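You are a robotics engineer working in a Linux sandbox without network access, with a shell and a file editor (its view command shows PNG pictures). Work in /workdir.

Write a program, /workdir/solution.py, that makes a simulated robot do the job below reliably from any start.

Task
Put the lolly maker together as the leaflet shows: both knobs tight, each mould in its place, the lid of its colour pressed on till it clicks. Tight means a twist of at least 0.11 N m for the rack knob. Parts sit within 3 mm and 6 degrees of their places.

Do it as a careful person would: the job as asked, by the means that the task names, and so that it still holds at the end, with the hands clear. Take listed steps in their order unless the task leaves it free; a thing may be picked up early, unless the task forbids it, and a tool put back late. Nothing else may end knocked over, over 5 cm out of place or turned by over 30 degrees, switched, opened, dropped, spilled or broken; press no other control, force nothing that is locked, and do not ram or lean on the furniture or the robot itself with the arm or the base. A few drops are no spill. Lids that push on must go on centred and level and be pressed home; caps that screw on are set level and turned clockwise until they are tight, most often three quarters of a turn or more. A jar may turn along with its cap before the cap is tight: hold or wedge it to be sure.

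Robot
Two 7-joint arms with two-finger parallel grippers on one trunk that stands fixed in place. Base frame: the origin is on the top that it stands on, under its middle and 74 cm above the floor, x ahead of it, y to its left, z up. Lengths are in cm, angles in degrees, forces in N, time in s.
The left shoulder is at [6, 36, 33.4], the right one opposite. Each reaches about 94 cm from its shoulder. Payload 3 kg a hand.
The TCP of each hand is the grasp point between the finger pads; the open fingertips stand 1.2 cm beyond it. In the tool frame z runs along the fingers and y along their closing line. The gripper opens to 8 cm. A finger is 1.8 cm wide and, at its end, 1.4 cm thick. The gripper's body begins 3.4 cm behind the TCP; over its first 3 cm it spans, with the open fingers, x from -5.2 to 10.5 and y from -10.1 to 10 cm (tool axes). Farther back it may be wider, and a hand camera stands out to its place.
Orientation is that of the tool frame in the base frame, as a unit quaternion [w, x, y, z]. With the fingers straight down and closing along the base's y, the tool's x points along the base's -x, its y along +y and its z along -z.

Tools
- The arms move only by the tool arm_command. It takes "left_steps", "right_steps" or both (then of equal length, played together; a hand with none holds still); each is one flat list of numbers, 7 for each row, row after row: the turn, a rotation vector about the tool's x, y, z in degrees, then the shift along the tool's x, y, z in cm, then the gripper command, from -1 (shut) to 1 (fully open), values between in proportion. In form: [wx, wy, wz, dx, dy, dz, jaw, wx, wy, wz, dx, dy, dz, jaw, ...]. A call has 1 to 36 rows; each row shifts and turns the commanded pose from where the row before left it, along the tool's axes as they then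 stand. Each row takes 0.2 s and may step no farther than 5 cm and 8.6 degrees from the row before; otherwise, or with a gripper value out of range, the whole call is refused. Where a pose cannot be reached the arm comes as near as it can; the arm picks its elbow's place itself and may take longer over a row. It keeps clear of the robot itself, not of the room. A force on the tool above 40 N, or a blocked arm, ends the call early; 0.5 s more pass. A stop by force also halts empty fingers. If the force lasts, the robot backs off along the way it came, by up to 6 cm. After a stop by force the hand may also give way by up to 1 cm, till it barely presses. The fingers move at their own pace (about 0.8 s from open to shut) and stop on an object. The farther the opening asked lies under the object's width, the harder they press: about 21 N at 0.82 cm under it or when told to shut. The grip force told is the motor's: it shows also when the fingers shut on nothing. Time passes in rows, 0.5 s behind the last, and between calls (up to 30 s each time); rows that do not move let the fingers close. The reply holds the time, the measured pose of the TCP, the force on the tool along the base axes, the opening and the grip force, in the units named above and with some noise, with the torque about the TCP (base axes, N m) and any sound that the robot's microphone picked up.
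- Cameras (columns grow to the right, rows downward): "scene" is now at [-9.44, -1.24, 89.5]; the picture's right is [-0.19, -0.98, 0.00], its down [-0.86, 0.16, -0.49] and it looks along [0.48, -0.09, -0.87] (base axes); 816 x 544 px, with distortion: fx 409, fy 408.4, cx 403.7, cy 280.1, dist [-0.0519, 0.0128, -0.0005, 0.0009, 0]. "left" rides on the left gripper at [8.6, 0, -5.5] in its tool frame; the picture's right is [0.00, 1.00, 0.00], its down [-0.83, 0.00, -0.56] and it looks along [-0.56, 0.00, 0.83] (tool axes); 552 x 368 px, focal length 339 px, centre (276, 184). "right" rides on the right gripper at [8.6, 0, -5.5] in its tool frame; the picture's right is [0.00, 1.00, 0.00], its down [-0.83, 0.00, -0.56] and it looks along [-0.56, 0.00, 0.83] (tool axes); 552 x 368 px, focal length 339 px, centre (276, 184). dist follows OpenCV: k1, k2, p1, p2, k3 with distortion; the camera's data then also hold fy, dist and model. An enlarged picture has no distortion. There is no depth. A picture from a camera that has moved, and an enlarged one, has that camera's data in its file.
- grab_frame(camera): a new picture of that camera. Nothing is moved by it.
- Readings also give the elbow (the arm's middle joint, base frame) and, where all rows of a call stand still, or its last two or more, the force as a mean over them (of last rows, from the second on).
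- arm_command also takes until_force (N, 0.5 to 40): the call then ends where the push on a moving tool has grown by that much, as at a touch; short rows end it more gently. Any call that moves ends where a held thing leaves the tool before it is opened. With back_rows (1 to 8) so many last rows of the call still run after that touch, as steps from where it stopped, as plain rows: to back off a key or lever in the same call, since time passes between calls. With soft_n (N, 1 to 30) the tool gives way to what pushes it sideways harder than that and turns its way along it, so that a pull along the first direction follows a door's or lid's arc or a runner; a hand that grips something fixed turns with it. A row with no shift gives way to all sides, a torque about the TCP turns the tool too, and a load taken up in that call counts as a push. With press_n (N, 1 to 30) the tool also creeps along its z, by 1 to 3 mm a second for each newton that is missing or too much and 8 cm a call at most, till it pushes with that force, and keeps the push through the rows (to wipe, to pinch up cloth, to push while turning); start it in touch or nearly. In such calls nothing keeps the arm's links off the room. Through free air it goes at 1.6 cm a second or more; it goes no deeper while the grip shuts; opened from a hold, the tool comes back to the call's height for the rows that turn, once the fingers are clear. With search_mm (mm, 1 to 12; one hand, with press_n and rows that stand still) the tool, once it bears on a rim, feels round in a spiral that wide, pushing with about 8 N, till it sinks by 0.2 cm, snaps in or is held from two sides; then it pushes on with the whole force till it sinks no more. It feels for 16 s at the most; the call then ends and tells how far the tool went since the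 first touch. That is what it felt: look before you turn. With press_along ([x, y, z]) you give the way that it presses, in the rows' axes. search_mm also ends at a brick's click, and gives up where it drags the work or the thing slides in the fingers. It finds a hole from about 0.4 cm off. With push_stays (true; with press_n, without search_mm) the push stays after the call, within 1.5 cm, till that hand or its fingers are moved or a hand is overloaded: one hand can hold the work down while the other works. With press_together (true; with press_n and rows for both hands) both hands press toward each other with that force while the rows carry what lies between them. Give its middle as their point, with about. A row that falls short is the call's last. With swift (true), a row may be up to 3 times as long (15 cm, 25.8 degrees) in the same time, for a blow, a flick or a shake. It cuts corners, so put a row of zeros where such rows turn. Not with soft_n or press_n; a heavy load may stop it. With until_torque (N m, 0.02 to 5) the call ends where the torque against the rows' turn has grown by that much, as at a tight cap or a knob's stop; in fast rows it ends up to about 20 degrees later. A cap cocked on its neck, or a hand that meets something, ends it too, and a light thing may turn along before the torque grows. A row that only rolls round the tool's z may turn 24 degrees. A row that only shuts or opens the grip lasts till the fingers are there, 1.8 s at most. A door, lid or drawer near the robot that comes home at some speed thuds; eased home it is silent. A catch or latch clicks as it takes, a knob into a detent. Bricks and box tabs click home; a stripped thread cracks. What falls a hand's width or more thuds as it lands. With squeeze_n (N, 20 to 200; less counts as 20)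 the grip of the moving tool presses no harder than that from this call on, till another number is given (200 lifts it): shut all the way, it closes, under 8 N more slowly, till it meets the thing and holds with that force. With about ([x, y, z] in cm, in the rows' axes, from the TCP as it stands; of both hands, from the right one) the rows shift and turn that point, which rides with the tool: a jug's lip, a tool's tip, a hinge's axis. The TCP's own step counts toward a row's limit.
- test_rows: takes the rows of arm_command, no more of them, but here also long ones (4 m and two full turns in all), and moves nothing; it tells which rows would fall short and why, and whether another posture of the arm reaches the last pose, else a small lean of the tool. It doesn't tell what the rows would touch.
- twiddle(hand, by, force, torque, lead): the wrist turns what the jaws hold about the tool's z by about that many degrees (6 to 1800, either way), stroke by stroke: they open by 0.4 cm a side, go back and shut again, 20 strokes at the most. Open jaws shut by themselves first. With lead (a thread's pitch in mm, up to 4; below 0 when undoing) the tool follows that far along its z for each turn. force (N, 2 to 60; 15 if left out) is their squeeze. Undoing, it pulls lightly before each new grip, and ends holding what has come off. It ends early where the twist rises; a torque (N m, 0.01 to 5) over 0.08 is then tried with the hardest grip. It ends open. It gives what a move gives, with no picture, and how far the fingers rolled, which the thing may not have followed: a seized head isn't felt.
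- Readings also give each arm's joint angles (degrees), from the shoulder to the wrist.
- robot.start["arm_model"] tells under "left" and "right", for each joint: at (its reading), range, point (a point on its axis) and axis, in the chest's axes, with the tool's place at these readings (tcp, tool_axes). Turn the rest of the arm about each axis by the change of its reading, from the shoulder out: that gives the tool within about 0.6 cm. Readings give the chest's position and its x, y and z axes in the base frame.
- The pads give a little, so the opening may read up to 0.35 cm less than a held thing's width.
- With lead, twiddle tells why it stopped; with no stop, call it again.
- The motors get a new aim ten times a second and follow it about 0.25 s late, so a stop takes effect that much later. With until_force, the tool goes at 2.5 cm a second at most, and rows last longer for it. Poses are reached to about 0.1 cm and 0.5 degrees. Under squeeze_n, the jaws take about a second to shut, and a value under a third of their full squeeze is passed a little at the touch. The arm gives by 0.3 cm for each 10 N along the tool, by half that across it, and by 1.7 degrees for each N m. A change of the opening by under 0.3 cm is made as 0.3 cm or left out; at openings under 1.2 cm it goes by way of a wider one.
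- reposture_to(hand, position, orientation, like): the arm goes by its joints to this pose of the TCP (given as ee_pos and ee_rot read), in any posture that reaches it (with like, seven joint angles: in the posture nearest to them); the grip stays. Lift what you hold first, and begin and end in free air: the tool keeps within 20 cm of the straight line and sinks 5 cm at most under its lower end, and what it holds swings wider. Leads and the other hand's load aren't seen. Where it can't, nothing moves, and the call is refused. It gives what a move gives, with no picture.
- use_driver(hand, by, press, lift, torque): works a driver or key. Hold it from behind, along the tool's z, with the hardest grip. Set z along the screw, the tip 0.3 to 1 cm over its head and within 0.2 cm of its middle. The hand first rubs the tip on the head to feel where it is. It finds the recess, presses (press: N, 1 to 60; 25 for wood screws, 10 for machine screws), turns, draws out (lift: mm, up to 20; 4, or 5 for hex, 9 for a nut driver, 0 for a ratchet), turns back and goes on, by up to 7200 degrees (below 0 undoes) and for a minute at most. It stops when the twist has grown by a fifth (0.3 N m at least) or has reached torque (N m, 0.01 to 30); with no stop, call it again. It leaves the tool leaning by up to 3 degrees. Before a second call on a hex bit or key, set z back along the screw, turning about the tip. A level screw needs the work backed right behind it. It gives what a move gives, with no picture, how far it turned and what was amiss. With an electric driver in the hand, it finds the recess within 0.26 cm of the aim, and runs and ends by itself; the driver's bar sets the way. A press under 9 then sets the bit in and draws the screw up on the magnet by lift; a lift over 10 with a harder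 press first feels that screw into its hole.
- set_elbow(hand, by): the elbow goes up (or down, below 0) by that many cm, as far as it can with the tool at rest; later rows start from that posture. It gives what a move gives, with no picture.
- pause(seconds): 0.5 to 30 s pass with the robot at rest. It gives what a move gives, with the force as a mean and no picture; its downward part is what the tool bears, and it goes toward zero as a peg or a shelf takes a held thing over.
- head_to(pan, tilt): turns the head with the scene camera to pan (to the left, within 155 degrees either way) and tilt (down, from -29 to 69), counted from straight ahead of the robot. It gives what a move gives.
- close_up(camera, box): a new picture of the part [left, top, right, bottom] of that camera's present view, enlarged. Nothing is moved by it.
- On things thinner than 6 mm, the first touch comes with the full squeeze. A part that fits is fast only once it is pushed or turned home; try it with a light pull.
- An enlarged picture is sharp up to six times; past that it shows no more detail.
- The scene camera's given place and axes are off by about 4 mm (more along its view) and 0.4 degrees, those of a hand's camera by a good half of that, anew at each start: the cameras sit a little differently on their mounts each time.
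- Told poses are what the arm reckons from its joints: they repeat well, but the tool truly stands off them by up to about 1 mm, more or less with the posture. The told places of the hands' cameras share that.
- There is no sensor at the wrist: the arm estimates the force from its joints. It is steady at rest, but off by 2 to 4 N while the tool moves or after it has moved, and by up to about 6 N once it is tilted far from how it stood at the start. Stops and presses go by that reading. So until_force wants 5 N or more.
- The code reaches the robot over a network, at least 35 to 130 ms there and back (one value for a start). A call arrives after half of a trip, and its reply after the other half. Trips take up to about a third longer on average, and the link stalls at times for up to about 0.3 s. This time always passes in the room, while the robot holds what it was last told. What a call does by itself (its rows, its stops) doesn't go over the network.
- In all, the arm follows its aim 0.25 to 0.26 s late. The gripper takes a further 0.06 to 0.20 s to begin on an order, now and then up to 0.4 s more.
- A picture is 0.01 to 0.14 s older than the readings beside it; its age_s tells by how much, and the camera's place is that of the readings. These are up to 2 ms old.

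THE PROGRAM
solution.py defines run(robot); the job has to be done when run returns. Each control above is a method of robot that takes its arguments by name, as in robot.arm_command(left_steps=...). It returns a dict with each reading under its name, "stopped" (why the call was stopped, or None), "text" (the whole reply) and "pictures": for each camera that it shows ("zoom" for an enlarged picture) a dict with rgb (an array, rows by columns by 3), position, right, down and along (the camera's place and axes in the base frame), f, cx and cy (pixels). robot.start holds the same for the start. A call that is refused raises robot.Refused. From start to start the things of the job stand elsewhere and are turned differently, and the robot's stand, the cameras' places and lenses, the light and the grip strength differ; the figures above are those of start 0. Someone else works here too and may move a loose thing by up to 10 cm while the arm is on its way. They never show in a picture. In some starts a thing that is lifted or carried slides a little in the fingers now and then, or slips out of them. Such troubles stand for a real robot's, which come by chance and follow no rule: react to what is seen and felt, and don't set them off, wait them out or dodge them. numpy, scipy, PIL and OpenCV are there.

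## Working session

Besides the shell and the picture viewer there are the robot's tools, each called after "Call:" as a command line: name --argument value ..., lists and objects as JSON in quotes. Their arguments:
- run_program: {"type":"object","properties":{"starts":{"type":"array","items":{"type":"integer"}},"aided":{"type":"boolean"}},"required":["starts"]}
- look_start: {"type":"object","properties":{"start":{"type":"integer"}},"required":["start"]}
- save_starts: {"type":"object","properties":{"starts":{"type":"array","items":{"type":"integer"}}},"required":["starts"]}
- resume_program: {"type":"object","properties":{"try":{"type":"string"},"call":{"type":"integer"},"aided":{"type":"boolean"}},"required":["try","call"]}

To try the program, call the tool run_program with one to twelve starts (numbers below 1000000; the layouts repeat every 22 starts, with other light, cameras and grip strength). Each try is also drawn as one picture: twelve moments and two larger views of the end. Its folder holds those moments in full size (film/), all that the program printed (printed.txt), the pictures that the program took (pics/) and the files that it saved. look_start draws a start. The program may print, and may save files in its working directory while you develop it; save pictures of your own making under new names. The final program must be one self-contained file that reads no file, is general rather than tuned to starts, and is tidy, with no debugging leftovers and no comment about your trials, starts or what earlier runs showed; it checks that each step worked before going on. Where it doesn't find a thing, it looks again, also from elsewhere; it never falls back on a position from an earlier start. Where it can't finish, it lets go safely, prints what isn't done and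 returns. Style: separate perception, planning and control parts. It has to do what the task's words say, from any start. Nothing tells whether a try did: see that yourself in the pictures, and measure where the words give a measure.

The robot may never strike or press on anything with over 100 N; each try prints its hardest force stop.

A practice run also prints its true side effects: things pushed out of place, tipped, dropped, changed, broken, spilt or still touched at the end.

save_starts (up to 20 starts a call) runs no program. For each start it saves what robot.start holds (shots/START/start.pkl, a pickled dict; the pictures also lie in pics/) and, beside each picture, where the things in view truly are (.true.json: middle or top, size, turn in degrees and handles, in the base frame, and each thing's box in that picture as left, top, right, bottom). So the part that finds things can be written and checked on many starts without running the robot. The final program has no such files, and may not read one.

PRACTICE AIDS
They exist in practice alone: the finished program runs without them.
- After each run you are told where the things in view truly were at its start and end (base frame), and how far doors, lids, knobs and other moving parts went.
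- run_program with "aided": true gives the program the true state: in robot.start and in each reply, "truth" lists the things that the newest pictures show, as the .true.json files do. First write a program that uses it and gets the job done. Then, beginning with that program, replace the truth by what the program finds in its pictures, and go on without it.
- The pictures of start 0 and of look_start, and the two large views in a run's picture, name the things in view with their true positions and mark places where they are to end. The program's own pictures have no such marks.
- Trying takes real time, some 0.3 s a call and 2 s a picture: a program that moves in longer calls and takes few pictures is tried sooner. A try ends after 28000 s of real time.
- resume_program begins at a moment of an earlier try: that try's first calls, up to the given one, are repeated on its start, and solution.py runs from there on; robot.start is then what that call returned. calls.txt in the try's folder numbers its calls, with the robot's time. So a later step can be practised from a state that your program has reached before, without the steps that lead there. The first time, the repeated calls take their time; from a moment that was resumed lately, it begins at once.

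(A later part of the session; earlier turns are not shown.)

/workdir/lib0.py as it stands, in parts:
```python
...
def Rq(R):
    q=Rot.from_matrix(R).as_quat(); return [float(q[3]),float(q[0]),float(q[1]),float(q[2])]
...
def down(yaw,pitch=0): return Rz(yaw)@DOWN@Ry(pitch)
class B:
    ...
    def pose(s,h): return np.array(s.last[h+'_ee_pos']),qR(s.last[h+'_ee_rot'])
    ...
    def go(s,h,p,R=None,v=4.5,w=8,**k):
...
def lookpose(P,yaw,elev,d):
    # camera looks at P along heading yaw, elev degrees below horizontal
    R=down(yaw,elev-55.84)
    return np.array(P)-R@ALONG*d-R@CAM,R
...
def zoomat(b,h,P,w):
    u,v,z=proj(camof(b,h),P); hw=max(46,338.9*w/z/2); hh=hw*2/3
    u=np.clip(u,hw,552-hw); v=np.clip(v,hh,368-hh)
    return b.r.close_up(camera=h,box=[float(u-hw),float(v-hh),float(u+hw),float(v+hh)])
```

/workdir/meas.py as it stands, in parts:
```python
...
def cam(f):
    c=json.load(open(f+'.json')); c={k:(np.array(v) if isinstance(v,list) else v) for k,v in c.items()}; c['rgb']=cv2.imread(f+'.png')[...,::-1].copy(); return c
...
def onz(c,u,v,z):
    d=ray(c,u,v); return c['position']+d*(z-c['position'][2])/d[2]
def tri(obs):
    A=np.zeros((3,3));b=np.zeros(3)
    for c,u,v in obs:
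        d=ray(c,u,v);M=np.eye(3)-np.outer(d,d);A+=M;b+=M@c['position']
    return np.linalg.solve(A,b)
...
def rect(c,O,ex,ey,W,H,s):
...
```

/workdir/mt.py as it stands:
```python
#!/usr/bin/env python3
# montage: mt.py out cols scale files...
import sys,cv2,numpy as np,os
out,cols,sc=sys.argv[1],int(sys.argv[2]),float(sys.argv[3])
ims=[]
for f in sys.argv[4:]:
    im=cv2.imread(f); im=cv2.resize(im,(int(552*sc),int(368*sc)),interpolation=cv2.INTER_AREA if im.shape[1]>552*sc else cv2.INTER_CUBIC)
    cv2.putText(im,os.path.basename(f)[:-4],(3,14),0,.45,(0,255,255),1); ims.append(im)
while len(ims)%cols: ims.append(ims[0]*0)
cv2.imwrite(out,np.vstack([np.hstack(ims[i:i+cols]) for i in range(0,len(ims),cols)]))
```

View /workdir/v/a.png

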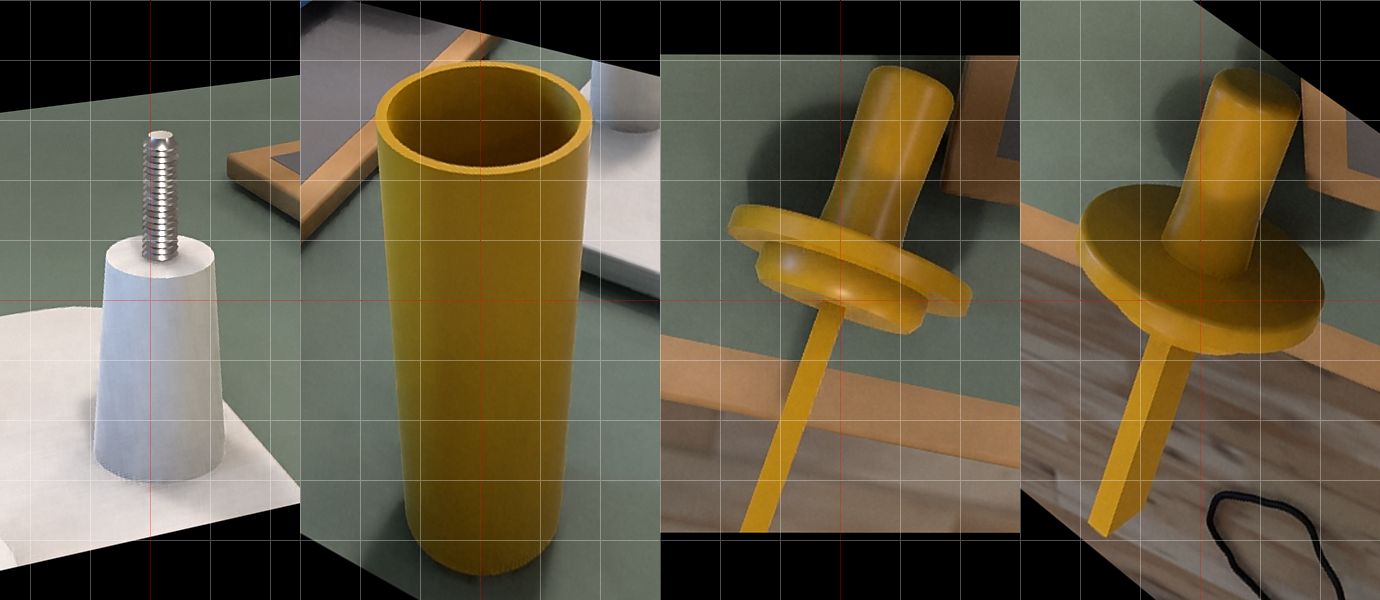

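View /workdir/runs/006_start0/film.png

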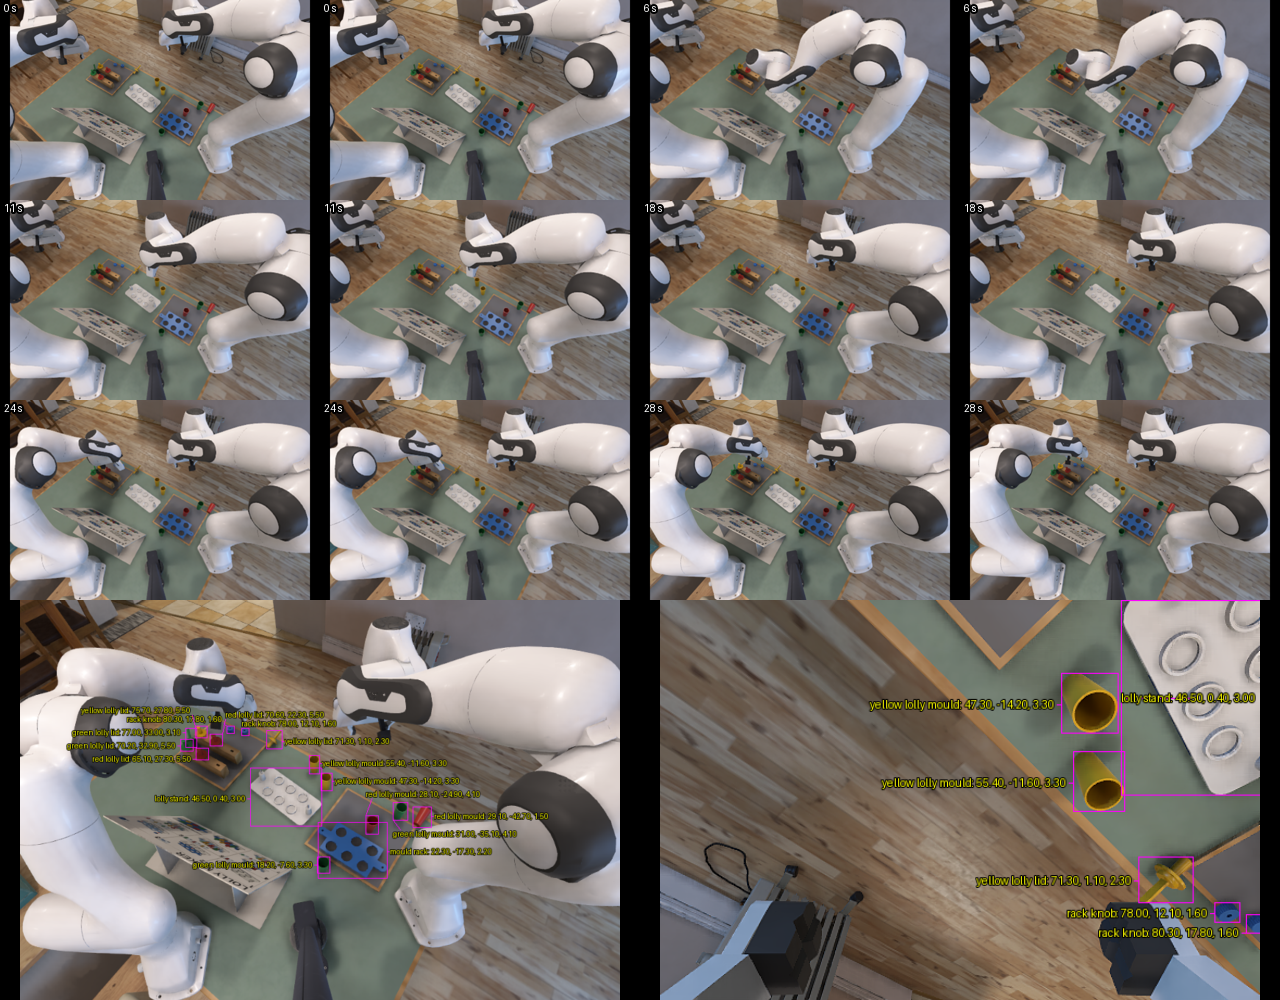

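```bash
cd /workdir; cat > mont.py <<'E'
import pickle, numpy as np, cv2
ims=[]
for s in range(6,22):
    d=pickle.load(open(f'shots/{s}/start.pkl','rb'))
    im=d['pictures']['scene']['rgb'][120:470,110:630].copy()
    im=cv2.resize(im,None,fx=.85,fy=.85,interpolation=cv2.INTER_AREA)
    cv2.putText(im,str(s),(5,25),0,1,(255,255,0),2)
    ims.append(im)
m=np.vstack([np.hstack(ims[i:i+4]) for i in (0,4,8,12)])
cv2.imwrite(f'v/m1.png',m[...,::-1])
for s in range(22):
    d=pickle.load(open(f'shots/{s}/start.pkl','rb'))
    print(s,d['pictures']['scene']['position'],d['pictures']['scene']['f'],d['pictures']['left']['f'],d['pictures']['right']['f'],d['arm_model']['left']['point'][0],d['chest position'],d['left_ee_pos'],d['right_ee_pos'],d['head pan, tilt'])
E
python3 mont.py
```

```text
0 [-9.44 -1.24 89.5 ] 409.0 338.9 338.9 [6.0, 36.0, 0.0] [-0.01, 0.01, 33.4] [53.84, 31.71, 36.27] [54.46, -22.87, 33.48] [-10.7, 60.5]
1 [-9.37 -0.69 89.49] 371.1 338.9 338.9 [6.0, 36.0, 0.0] [0.01, 0.01, 33.39] [45.09, 27.01, 33.93] [49.25, -20.46, 31.5] [-5.9, 60.5]
2 [-9.2  -0.09 89.63] 349.4 338.9 338.9 [6.0, 36.0, 0.0] [0.01, -0.01, 33.39] [50.49, 30.83, 36.79] [65.23, -18.37, 31.04] [-0.8, 59.4]
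3 [-9.33 -0.11 89.49] 359.3 338.9 338.9 [6.0, 36.0, 0.0] [0.01, -0.01, 33.41] [52.38, 35.55, 34.5] [51.19, -13.33, 34.15] [-0.9, 60.4]
4 [-8.82 -1.3  90.18] 399.9 338.9 338.9 [6.0, 36.0, 0.0] [-0.01, 0.02, 33.41] [49.59, 38.09, 36.86] [63.29, -18.69, 38.51] [-10.2, 54.9]
5 [-9.33 -0.13 89.5 ] 406.8 338.9 338.9 [6.0, 36.0, 0.0] [-0.01, -0.0, 33.4] [58.06, 27.86, 31.71] [64.53, -18.23, 30.89] [-1.1, 60.5]
6 [-9.28 -0.77 89.59] 435.6 338.9 338.9 [6.0, 36.0, 0.0] [-0.01, -0.01, 33.38] [58.37, 22.09, 34.27] [51.9, -20.94, 28.67] [-6.5, 59.7]
7 [-9.26 -0.69 89.6 ] 387.2 338.9 338.9 [6.0, 36.0, 0.0] [-0.01, -0.01, 33.39] [52.47, 28.65, 34.84] [56.92, -16.91, 30.82] [-5.8, 59.6]
8 [-9.41 -0.85 89.47] 377.2 338.9 338.9 [6.0, 36.0, 0.0] [0.02, -0.01, 33.39] [44.51, 28.39, 31.42] [60.82, -21.85, 36.87] [-7.4, 60.7]
9 [-9.02 -0.94 89.89] 393.5 338.9 338.9 [6.0, 36.0, 0.0] [0.01, 0.02, 33.39] [45.22, 24.57, 32.87] [62.27, -23.12, 37.51] [-7.6, 57.2]
10 [-9.56 -0.9  89.34] 386.5 338.9 338.9 [6.0, 36.0, 0.0] [-0.0, -0.0, 33.41] [45.9, 30.15, 36.53] [60.23, -14.2, 35.0] [-8.0, 61.8]
11 [-9.35 -0.51 89.49] 347.5 338.9 338.9 [6.0, 36.0, 0.0] [0.01, 0.0, 33.41] [46.73, 24.78, 32.89] [56.21, -20.31, 36.87] [-4.4, 60.5]
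12 [-9.49 -0.71 89.37] 391.9 338.9 338.9 [6.0, 36.0, 0.0] [-0.01, -0.01, 33.38] [48.17, 32.58, 29.54] [58.03, -20.82, 28.48] [-6.3, 61.6]
13 [-9.28 -0.24 89.56] 434.2 338.9 338.9 [6.0, 36.0, 0.0] [-0.0, 0.01, 33.42] [61.61, 24.47, 33.93] [52.91, -23.18, 29.86] [-2.1, 59.9]
14 [-9.34  0.34 89.49] 357.2 338.9 338.9 [6.0, 36.0, 0.0] [0.01, -0.01, 33.4] [48.83, 33.68, 34.88] [64.59, -18.25, 30.33] [2.9, 60.6]
15 [-9.54  0.93 89.35] 338.2 338.9 338.9 [6.0, 36.0, 0.0] [-0.0, 0.01, 33.41] [57.01, 34.07, 30.34] [62.6, -11.11, 29.1] [8.2, 61.8]
16 [-9.4   0.22 89.43] 447.8 338.9 338.9 [6.0, 36.0, 0.0] [0.01, 0.01, 33.38] [49.74, 36.48, 34.79] [66.05, -10.95, 35.32] [1.9, 61.0]
17 [-9.46 -0.62 89.4 ] 432.3 338.9 338.9 [6.0, 36.0, 0.0] [-0.01, 0.0, 33.41] [51.22, 34.84, 32.15] [55.3, -16.81, 31.8] [-5.4, 61.3]
18 [-9.48 -0.82 89.39] 350.3 338.9 338.9 [6.0, 36.0, 0.0] [-0.01, 0.01, 33.41] [48.36, 25.95, 29.93] [54.99, -13.13, 32.09] [-7.2, 61.4]
19 [-9.28  0.26 89.55] 360.5 338.9 338.9 [6.0, 36.0, 0.0] [-0.01, 0.01, 33.41] [48.28, 24.7, 28.97] [52.94, -11.27, 34.32] [2.3, 60.0]
20 [-9.29  0.17 89.54] 391.9 338.9 338.9 [6.0, 36.0, 0.0] [-0.0, 0.01, 33.4] [50.35, 31.37, 35.47] [56.47, -17.0, 37.07] [1.4, 60.1]
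21 [-9.350e+00  6.000e-02  8.948e+01] 421.4 338.9 338.9 [6.0, 36.0, 0.0] [-0.01, 0.02, 33.4] [45.22, 25.28, 37.42] [56.36, -8.32, 35.58] [0.5, 60.6]
```

View /workdir/v/m1.png

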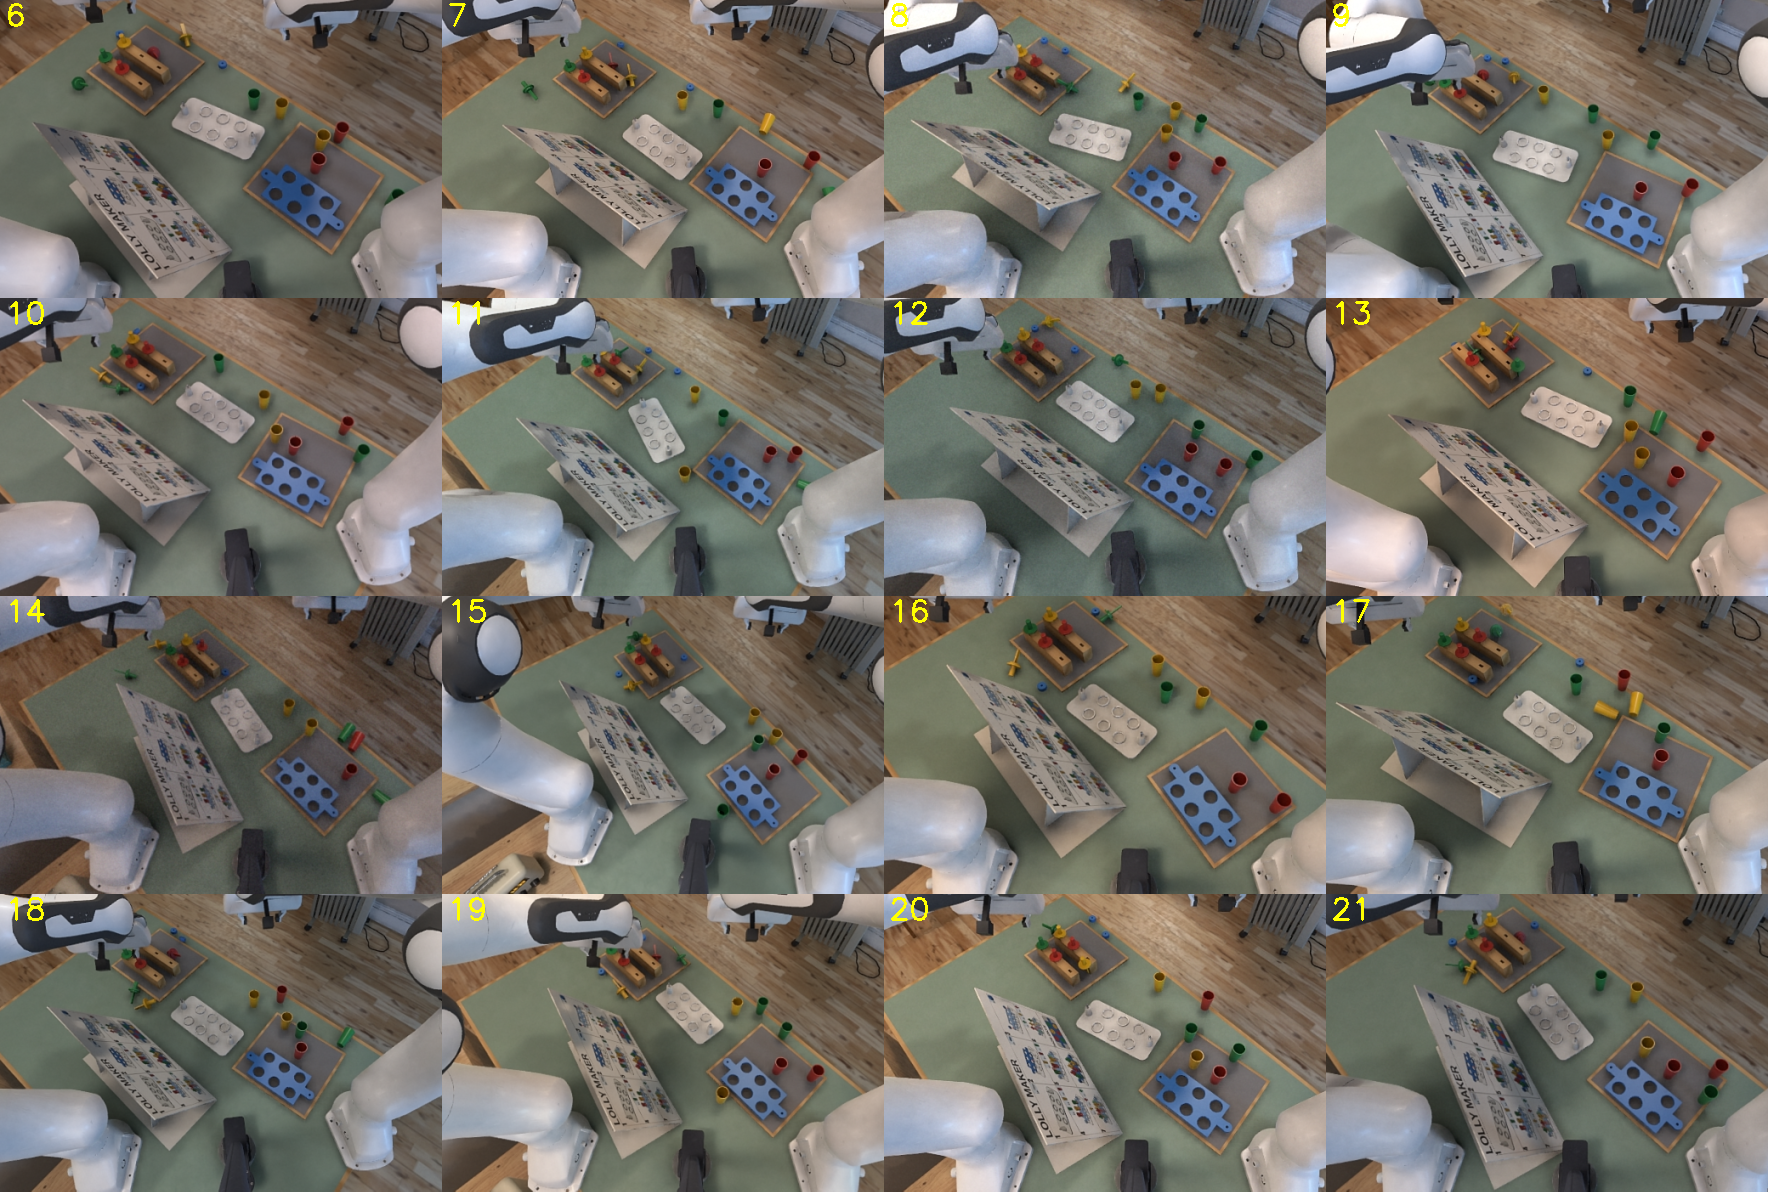

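```bash
cd /workdir; cat lib0.py > solution.py; cat >> solution.py <<'E'
def run(robot):
    b=B(robot)
    t0=time.time()
    def P(h): 
        p,R=b.pose(h); return np.round(p,2),np.round(Rot.from_matrix(R).as_rotvec(degrees=True),1)
    p0,R0=b.pose('left')
    b.last=robot.arm_command(left_steps=[0,0,8,4,0,0,1]*2)
    p1,R1=b.pose('left'); print('row test',R0.T@(p1-p0))
    b.go('left',[55,15,28],down(0))
    b.go('right',[55,-25,33],down(90))
    b.go('right',*lookpose([55,15,36],90,0,45))
    log={}
    def shot(name,Pt,w):
        r=zoomat(b,'right',Pt,w); log[name]=(r['pictures']['zoom'],{k:v for k,v in r.items() if k not in('pictures','truth')})
    shot('side',[55,15,38],50); shot('side_z',[53,15,31],22)
    b.go('left',[55,15,28],down(90))
    shot('front',[55,15,38],50); shot('front_z',[55,15,31],24)
    b.jaw['left']=-0.25
    b.last=robot.arm_command(left_steps=[0,0,0,0,0,0,-.25]); print(b.last['left_finger_gap'],b.last['t'])
    shot('front_z3',[55,15,30],12)
    b.go('left',[55,15,28],down(-90))
    shot('back',[55,15,31],24)
    pickle.dump(log,open('log.pkl','wb'))
    print('real',time.time()-t0)
    b.go('right',[50,-25,33],down(90))
    r=robot.test_rows(right_steps=[0,0,0,0,0,20,1, 0,0,0,-60,0,0,1]); print(r)
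    r=robot.reposture_to(hand='right',position=[30,-30,30],orientation=Rq(down(0)),like=[40,-40,-20,160,0,60,30]); b.last=r; print(r['text'])
    b.go('right',*lookpose([22.3,-17.3,2],120,25,28))
    zoomat(b,'right',[22.3,-17.3,2],26); zoomat(b,'right',[28,-11,2],12)
    b.jaw['left']=1
    b.go('left',[60,25,28],down(0))
    b.go('left',*lookpose([70,22,4],0,75,33)); robot.grab_frame(camera='left')
    b.go('left',*lookpose([70,22,4],45,45,33)); robot.grab_frame(camera='left')
E
```

```text
(no output)
```

Call:
run_program --starts '[0]'

```text
start 0: the program ran to its end; ended at 33 s after 24 calls; force stops 0; side effects: none; picture: runs/007_start0/film.png
truly, at the start (base frame, cm): lolly stand middle [46.5, 0.4, 3.0], turned 40.0 degrees; mould rack middle [22.3, -17.3, 2.2], turned 45.0 degrees; red lolly mould middle [28.1, -24.9, 4.1], turned 45.0 degrees; yellow lolly mould middle [47.3, -14.2, 3.3], turned 116.0 degrees; green lolly mould middle [31.0, -35.1, 4.1], turned 155.0 degrees; green lolly mould middle [18.2, -7.6, 3.3], turned -63.0 degrees; red lolly mould middle [29.1, -42.7, 1.5], turned 43.0 degrees; yellow lolly mould middle [55.4, -11.6, 3.3], turned 75.0 degrees; rack knob middle [78.0, 12.1, 1.6], turned 1.0 degrees; rack knob middle [80.3, 17.8, 1.6], turned 35.0 degrees; red lolly lid middle [70.6, 22.3, 5.5], turned 47.0 degrees; yellow lolly lid middle [71.3, 1.1, 2.3], turned 147.0 degrees; green lolly lid middle [70.2, 32.9, 5.5], turned 47.0 degrees; green lolly lid middle [77.0, 33.0, 3.1], turned -106.0 degrees; red lolly lid middle [65.1, 27.3, 5.5], turned 47.0 degrees; yellow lolly lid middle [75.7, 27.8, 5.5], turned 47.0 degrees
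truly, at the end (base frame, cm): lolly stand middle [46.5, 0.4, 3.0], turned 40.0 degrees; mould rack middle [22.3, -17.3, 2.2], turned 45.0 degrees; red lolly mould middle [28.1, -24.9, 4.1], turned 45.0 degrees; yellow lolly mould middle [47.3, -14.2, 3.3], turned 116.0 degrees; green lolly mould middle [31.0, -35.1, 4.1], turned 155.0 degrees; green lolly mould middle [18.2, -7.6, 3.3], turned -63.0 degrees; red lolly mould middle [29.1, -42.7, 1.5], turned 43.0 degrees; yellow lolly mould middle [55.4, -11.6, 3.3], turned 75.0 degrees; rack knob middle [78.0, 12.1, 1.6], turned 1.0 degrees; rack knob middle [80.3, 17.8, 1.6], turned 35.0 degrees; red lolly lid middle [70.6, 22.3, 5.5], turned 47.0 degrees; yellow lolly lid middle [71.3, 1.1, 2.3], turned 147.0 degrees; green lolly lid middle [70.2, 32.9, 5.5], turned 47.0 degrees; green lolly lid middle [77.0, 33.0, 3.1], turned -106.0 degrees; red lolly lid middle [65.1, 27.3, 5.5], turned 47.0 degrees; yellow lolly lid middle [75.7, 27.8, 5.5], turned 47.0 degrees
15. 28.] err [ 0.05  0.07 -0.01] [-0.1  0.2 -0.2] None [12.3, 1.1, 10.9, 125.3, -0.2, 54.0, 23.4] t 3.3
right go [ 55. -25.  33.] err [-0.01 -0.01 -0.02] [-0.2  0.1 -0.1] None [13.8, -7.4, -1.1, 127.4, -0.2, 60.2, -77.3] t 6.3
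right go [ 55.   -20.62  40.03] err [-0.03  0.1   0.01] [ 0.1  0.1 -0.3] None [15.9, -9.2, -14.5, 127.9, 57.7, 72.0, -113.5] t 8.2
left go [55. 15. 28.] err [-0.09 -0.13 -0.01] [-0.2  0.   0.2] None [13.0, 0.9, 10.4, 125.5, -0.1, 53.8, 113.2] t 12.1
3.04 13.6
left go [55. 15. 28.] err [ 0.05 -0.03  0.  ] [ 0.  -0.3 -0.2] None [11.5, 0.9, 11.7, 125.5, 0.1, 53.5, -66.6] t 18.9
real 13.866135358810425
right go [ 50. -25.  33.] err [ 0.08 -0.11  0.01] [ 0.6 -0.1  0.2] None [10.7, -16.1, 3.0, 136.7, 0.9, 59.0, -76.8] t 20.9
{'stopped': None, 'text': 'right hand would fall short: row 2 (row 2: the arm would meet the other arm; short by 28.1 cm and 0.0 degrees; no clear posture reaches the last pose from here; it does with the tool turned by [21.0, -21.0, 0.0] degrees about the base axes)', 'right hand would fall short': 'row 2 (row 2: the arm would meet the other arm; short by 28.1 cm and 0.0 degrees; no clear posture reaches the last pose from here; it does with the tool turned by [21.0, -21.0, 0.0] degrees about the base axes)', 'pictures': {}}
t: 24.0
left_ee_pos: [55.05, 14.97, 28.0]
left_ee_rot: [0.002, 0.705, 0.709, -0.002]
left_contact_force: [-1.4, -1.8, -0.8]
left_torque: [0.21, -0.11, 0.04]
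left_finger_gap: 3.04
left_grip_force: 0.0
left_joint angles: [11.5, 0.9, 11.7, 125.6, 0.1, 53.5, -66.6]
left_elbow: [14.12, 32.71, 64.9]
right_ee_pos: [30.02, -29.94, 30.0]
right_ee_rot: [0.002, 0.002, 1.0, -0.001]
right_contact_force: [-0.4, 1.1, -0.7]
right_torque: [0.15, -0.15, -0.15]
right_finger_gap: 8.0
right_grip_force: 0.0
right_joint angles: [21.9, -59.6, -7.7, 170.0, -7.2, 69.4, 20.7]
right_elbow: [-15.0, -45.59, 56.38]
chest position: [-0.01, 0.01, 33.4]
chest axes: [[1.0, 0.0, 0.0], [0.0, 1.0, 0.0], [0.0, 0.0, 1.0]]
head pan, tilt: [-10.7, 60.5]
right go [ 29.89 -30.44  13.52] err [ 0.15  0.33 10.91] [20.9 12.4 76.2] None [60.2, -98.7, -64.8, 173.8, -60.3, 90.1, 14.5] t 25.9
left go [60. 25. 28.] err [-0.03  0.02  0.01] [-0.1  0.  -0.5] None [6.8, 3.7, 4.7, 121.9, -0.5, 54.4, 12.2] t 28.9
left go [67.78 22.   27.86] err [ 0.   -0.11  0.01] [-0.2 -0.2  0.3] None [7.6, 30.0, 5.3, 81.7, 1.2, 87.1, 12.1] t 30.2
left go [60.2  12.2  23.55] err [-0.   -0.02  0.02] [-0.1  0.2  0.1] None [24.7, 12.3, 1.1, 118.5, -14.2, 46.6, 80.2] t 32.4
```

```bash
cd /workdir; ./mt.py v/a.png 3 1 $(ls runs/007_start0/pics/*.png | tail -n +4)
```

```text
(no output)
```

```bash
cd /workdir; head -3 runs/007_start0/printed.txt; python3 - <<'E'
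import pickle
from meas import *
from lib0 import qR
log=pickle.load(open('runs/007_start0/log.pkl','rb'))
def v(name,W,H,s,zc):
    c,r=log[name]; p=np.array(r['left_ee_pos']); 
    return rect(c,p+[0,0,zc],np.array([1.,0,0]),np.array([0,0,1.]),W,H,s)
a=np.hstack([v('side',32,32,25,12),v('front',32,32,25,12)])
b=np.hstack([v('side_z',24,14,40,4),v('front_z3',8,7,80,1.5)])
cv2.imwrite('v/b.png',np.vstack([a,b])[...,::-1])
E
```

```text
row test [7.97104406 0.51405896 0.04      ]
left go [55. 15. 28.] err [ 0.05  0.07 -0.01] [-0.1  0.2 -0.2] None [12.3, 1.1, 10.9, 125.3, -0.2, 54.0, 23.4] t 3.3
right go [ 55. -25.  33.] err [-0.01 -0.01 -0.02] [-0.2  0.1 -0.1] None [13.8, -7.4, -1.1, 127.4, -0.2, 60.2, -77.3] t 6.3Traceback (most recent call last):
  File "<stdin>", line 8, in <module>
  File "<stdin>", line 6, in v
KeyError: 'left_ee_pos'
```

View /workdir/v/b.png

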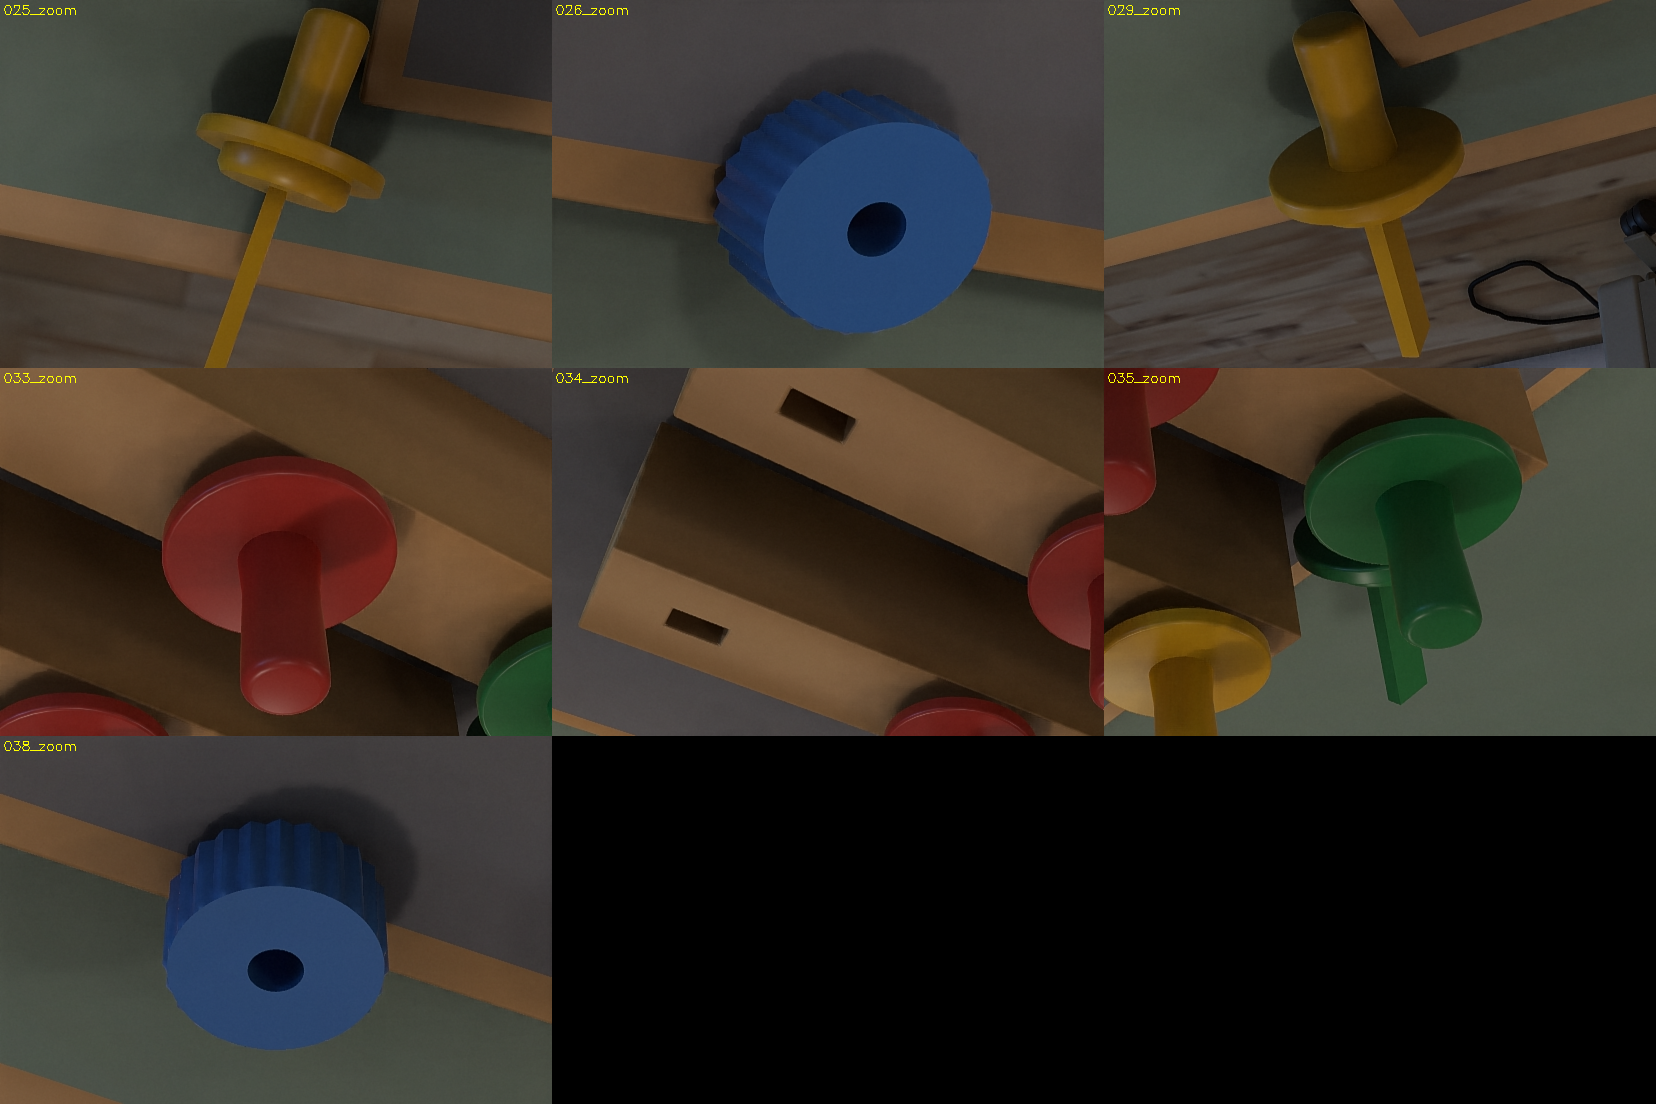

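View /workdir/v/a.png

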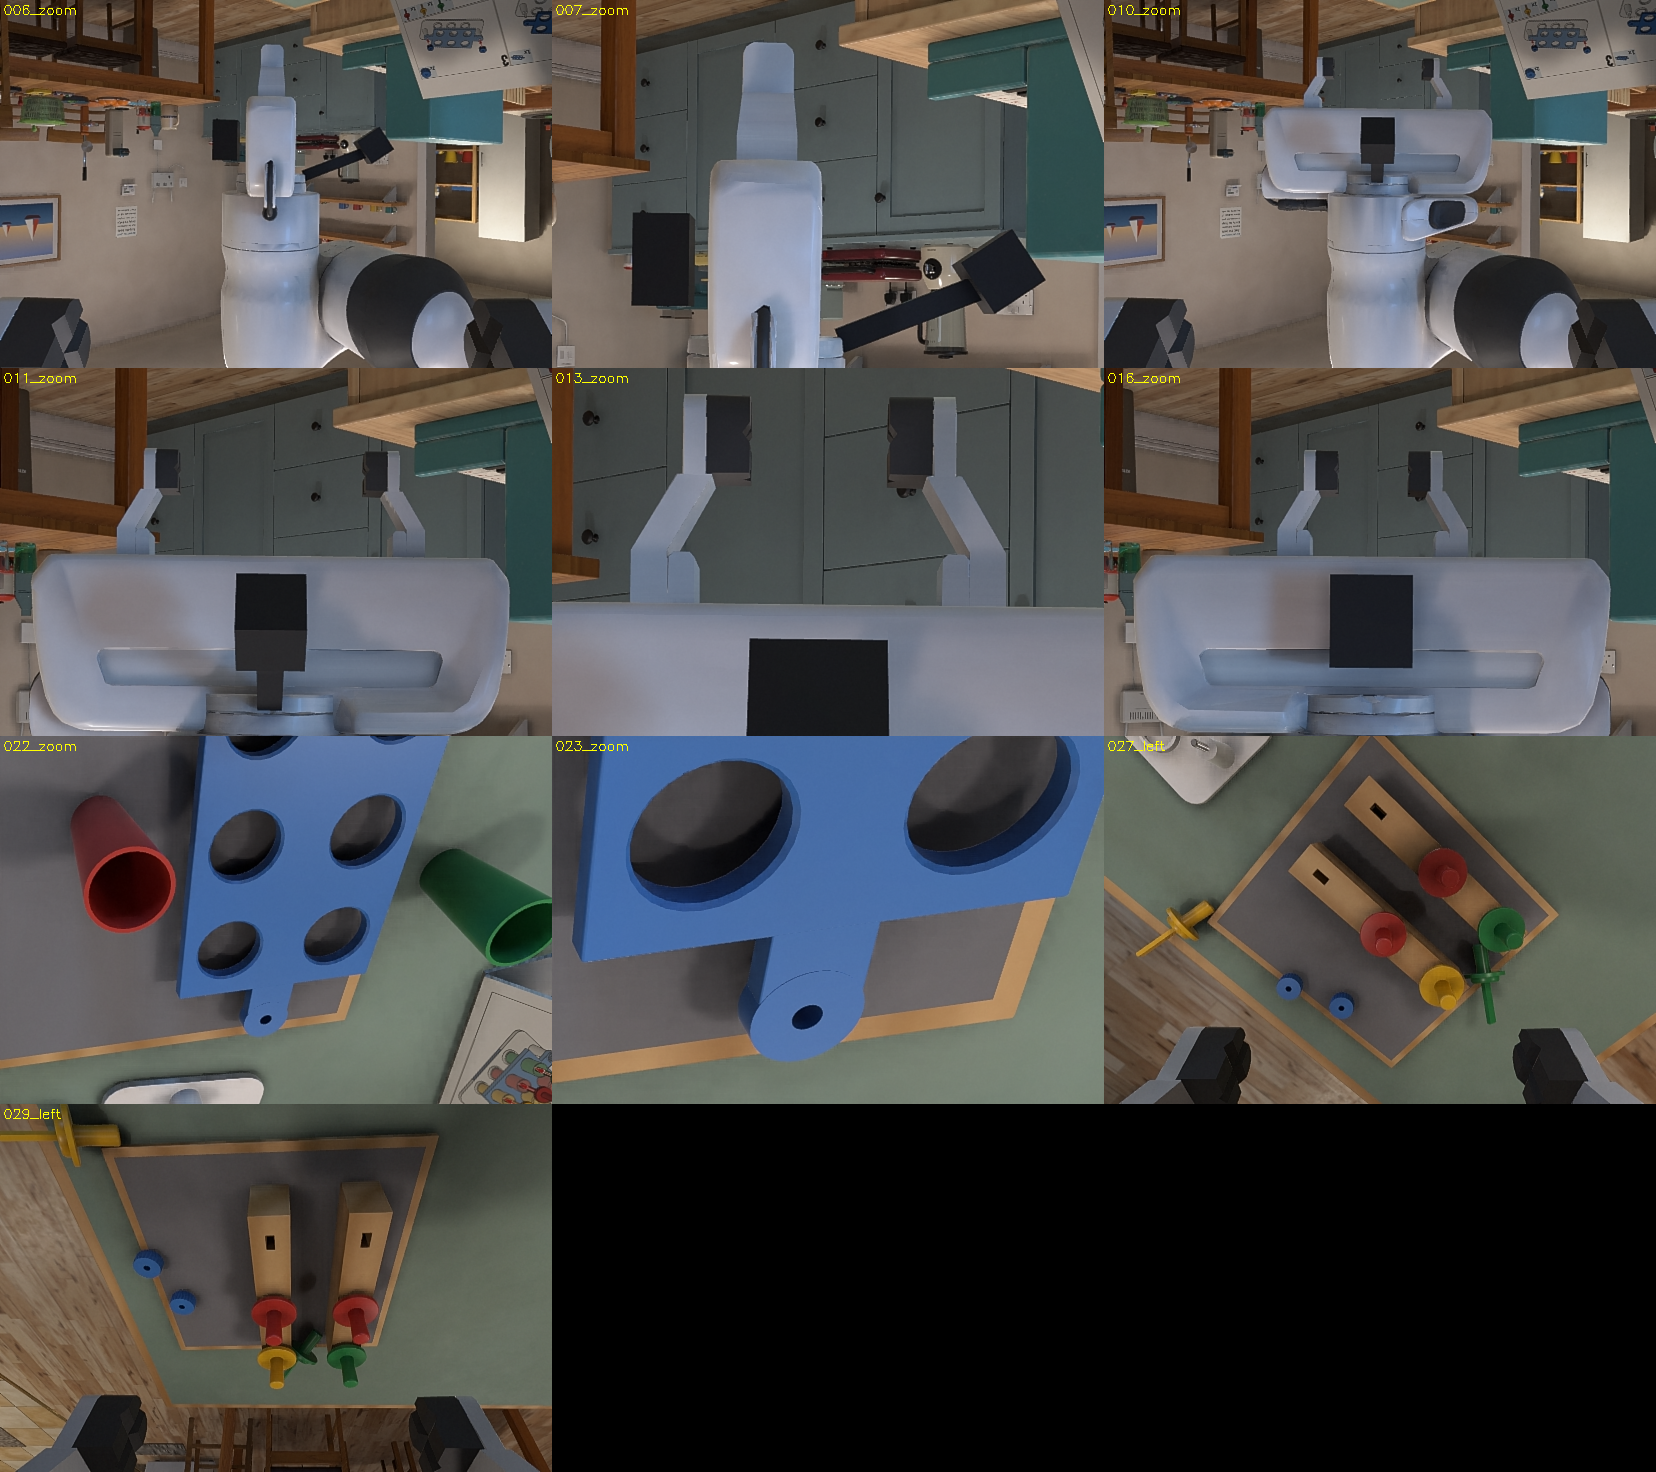

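```bash
cd /workdir; python3 - <<'E'
import pickle
from meas import *
log=pickle.load(open('runs/007_start0/log.pkl','rb'))
def v(name,W,H,s,zc,p):
    c,r=log[name]
    return rect(c,np.array(p)+[0,0,zc],np.array([1.,0,0]),np.array([0,0,1.]),W,H,s)
p1=[55.05,15.07,27.99];p2=[54.91,14.87,27.99]
a=np.hstack([v('side',30,26,25,11,p1),v('front',30,26,25,11,p2)])
b=np.hstack([v('side_z',22,12,40,4,p1),v('front_z3',7.75,6,80,1,p2)])
cv2.imwrite('v/b.png',np.vstack([a,b])[...,::-1])
c=cam('runs/007_start0/pics/027_left'); c2=cam('runs/007_start0/pics/029_left')
for u,v_ in [(265,41),(240,70),(205,108),(184,137),(274,76),(217,141)]: print('holder',onz(c,u,v_,4.8).round(2))
print(tri([(c,274,76),(c2,365,136)]),tri([(c,217,141),(c2,270,138)]))
for u,v_ in [(453,179),(288,331),(104,186),(268,0)]: print('tray',onz(c,u,v_,.8).round(2))
c=cam('runs/005_start0/pics/004_right'); s=cam('shots/0/pics/000_scene')
def und(s,u,v):
    K=np.array([[s['f'],0,s['cx']],[0,s['fy'],s['cy']],[0,0,1]]);x,y=cv2.undistortPoints(np.array([[[u,v]]],float),K,s['dist'])[0,0]
    return s,s['cx']+x*s['f'],s['cy']+y*s['f']
f=lambda x,y:(c,552-x/3,368-y/3)
print('leaf BL',tri([f(380,1001),und(s,370,366)]),'BR',tri([f(1471,846),und(s,222,294)]),'TR',tri([f(1507,42),und(s,114,293)]),'TL',tri([f(217,104),und(s,312,400)]))
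for u,v_ in [(392,450),(368,455),(416,455),(328,446),(171,362),(20,312),(243,131),(546,478),(583,308)]: print(u,v_,onz(*und(s,u,v_),0).round(1))
E
```

```text
holder [57.23 21.01  4.8 ]
holder [59.55 18.81  4.8 ]
holder [62.74 15.58  4.8 ]
holder [65.31 13.51  4.8 ]
holder [60.06 21.75  4.8 ]
holder [65.69 16.49  4.8 ]
[60.01972075 21.78740112  5.63573532] [65.5073249  16.67171352  5.52453998]
tray [70.47 40.7   0.8 ]
tray [89.33 23.18  0.8 ]
tray [70.98  3.47  0.8 ]
tray [53.14 21.23  0.8 ]Traceback (most recent call last):
  File "<stdin>", line 15, in <module>
  File "/workdir/meas.py", line 3, in cam
    c=json.load(open(f+'.json')); c={k:(np.array(v) if isinstance(v,list) else v) for k,v in c.items()}; c['rgb']=cv2.imread(f+'.png')[...,::-1].copy(); return c
                ~~~~^^^^^^^^^^^
FileNotFoundError: [Errno 2] No such file or directory: 'runs/005_start0/pics/004_right.json'
```

View /workdir/v/b.png

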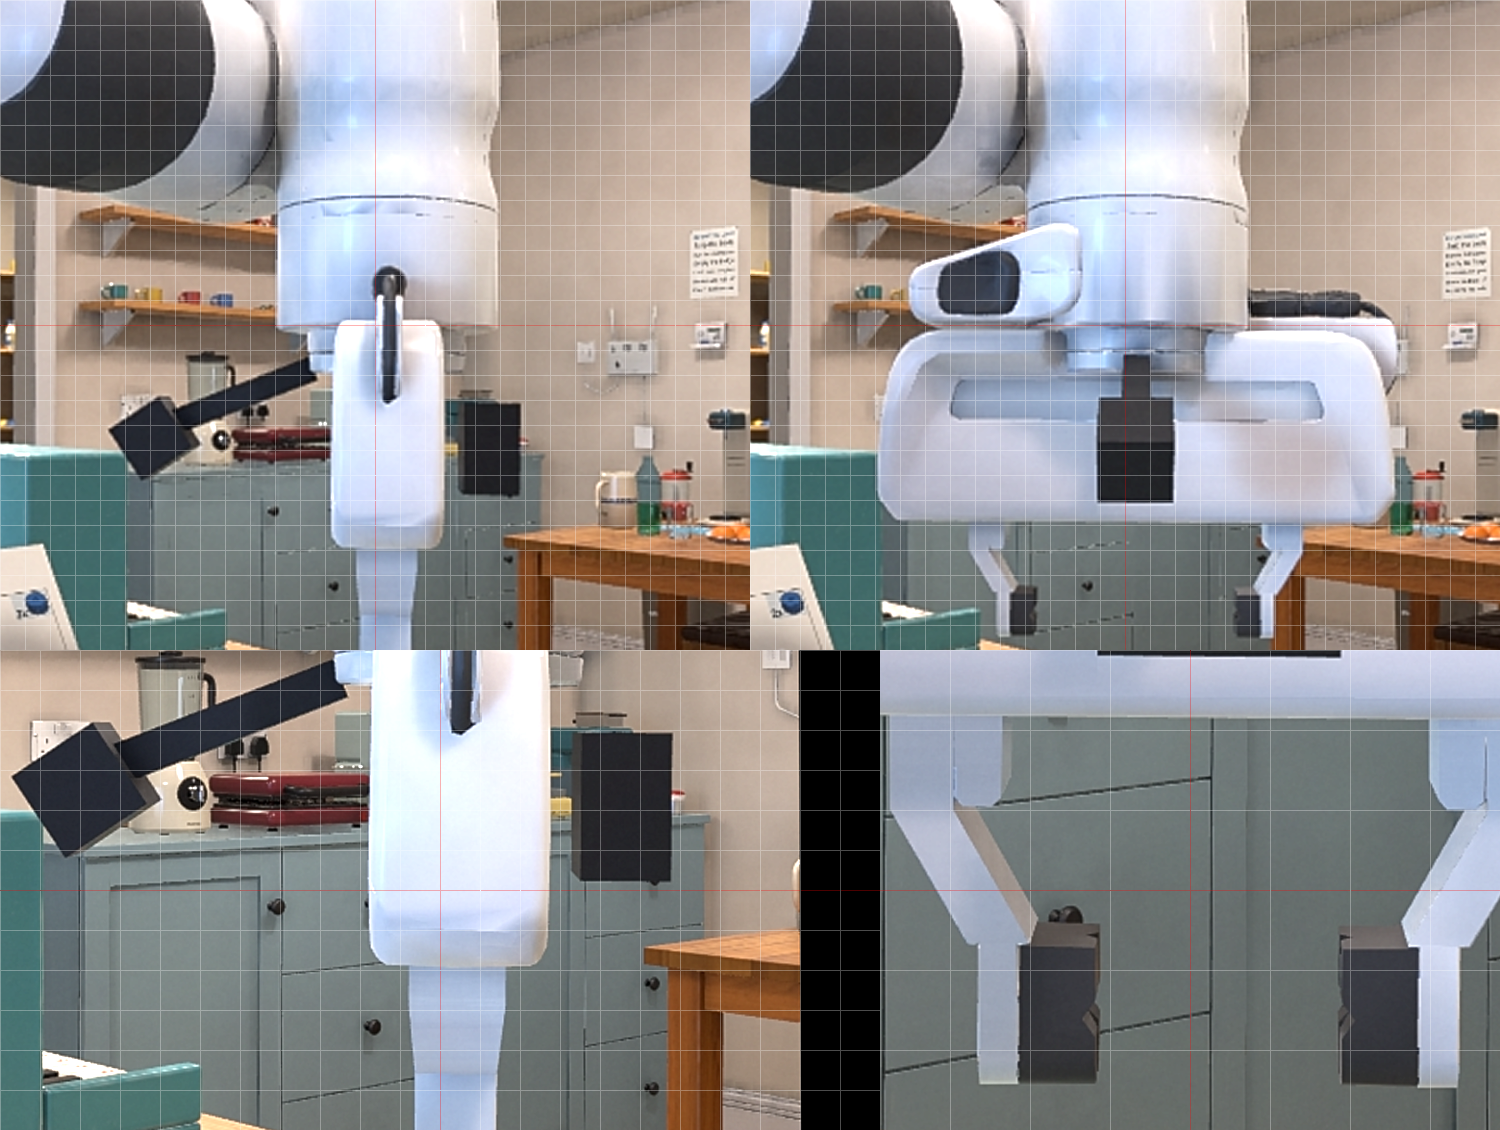

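```bash
cd /workdir; ls runs/005_start0/pics/*right.png; python3 - <<'E'
import pickle,glob
from meas import *
c=cam(sorted(glob.glob('runs/005_start0/pics/*right.png'))[-1][:-4]); s=cam('shots/0/pics/000_scene')
def und(s,u,v):
    K=np.array([[s['f'],0,s['cx']],[0,s['fy'],s['cy']],[0,0,1]]);x,y=cv2.undistortPoints(np.array([[[u,v]]],float),K,s['dist'])[0,0]
    return s,s['cx']+x*s['f'],s['cy']+y*s['f']
f=lambda x,y:(c,552-x/3,368-y/3)
BL=tri([f(380,1001),und(s,370,366)]);TR=tri([f(1507,42),und(s,114,293)]);TL=tri([f(217,104),und(s,312,400)])
print('leaf BL',BL,'BR',onz(*f(1471,846),BL[2]),'TR',TR,'TL',TL)
for u,v_ in [(392,450),(368,455),(416,455),(328,446),(171,362),(20,312),(243,131),(546,478),(583,308)]: print(u,v_,onz(*und(s,u,v_),0).round(1))
E
cat lib0.py > solution.py; cat >> solution.py <<'E'
def run(robot):
    b=B(robot)
    r=b.go('left',[62,45,40])
    r=b.go('right',[45,-5,36],down(135))
    r=b.go('right',[38,5,36],down(135,-12))
    r=robot.grab_frame(camera='right')
E
```

```text
runs/005_start0/pics/000_right.png
runs/005_start0/pics/005_right.png
leaf BL [19.71731417  1.36371628  0.52380156] BR [44.78260706 35.3867676   0.52380156] TR [32.79769824 43.62575145 26.38211047] TL [ 7.66738306 10.28703771 26.26997357]
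392 450 [ 1.4 -0.8  0. ]
368 455 [1.3 4.2 0. ]
416 455 [-0.4 -5.5  0. ]
328 446 [ 4.6 12.   0. ]
171 362 [29. 46.  0.]
20 312 [49.1 85.6  0. ]
243 131 [104.4  30.1   0. ]
546 478 [ -9.7 -30.1   0. ]
583 308 [ 24.5 -52.2   0. ]
```

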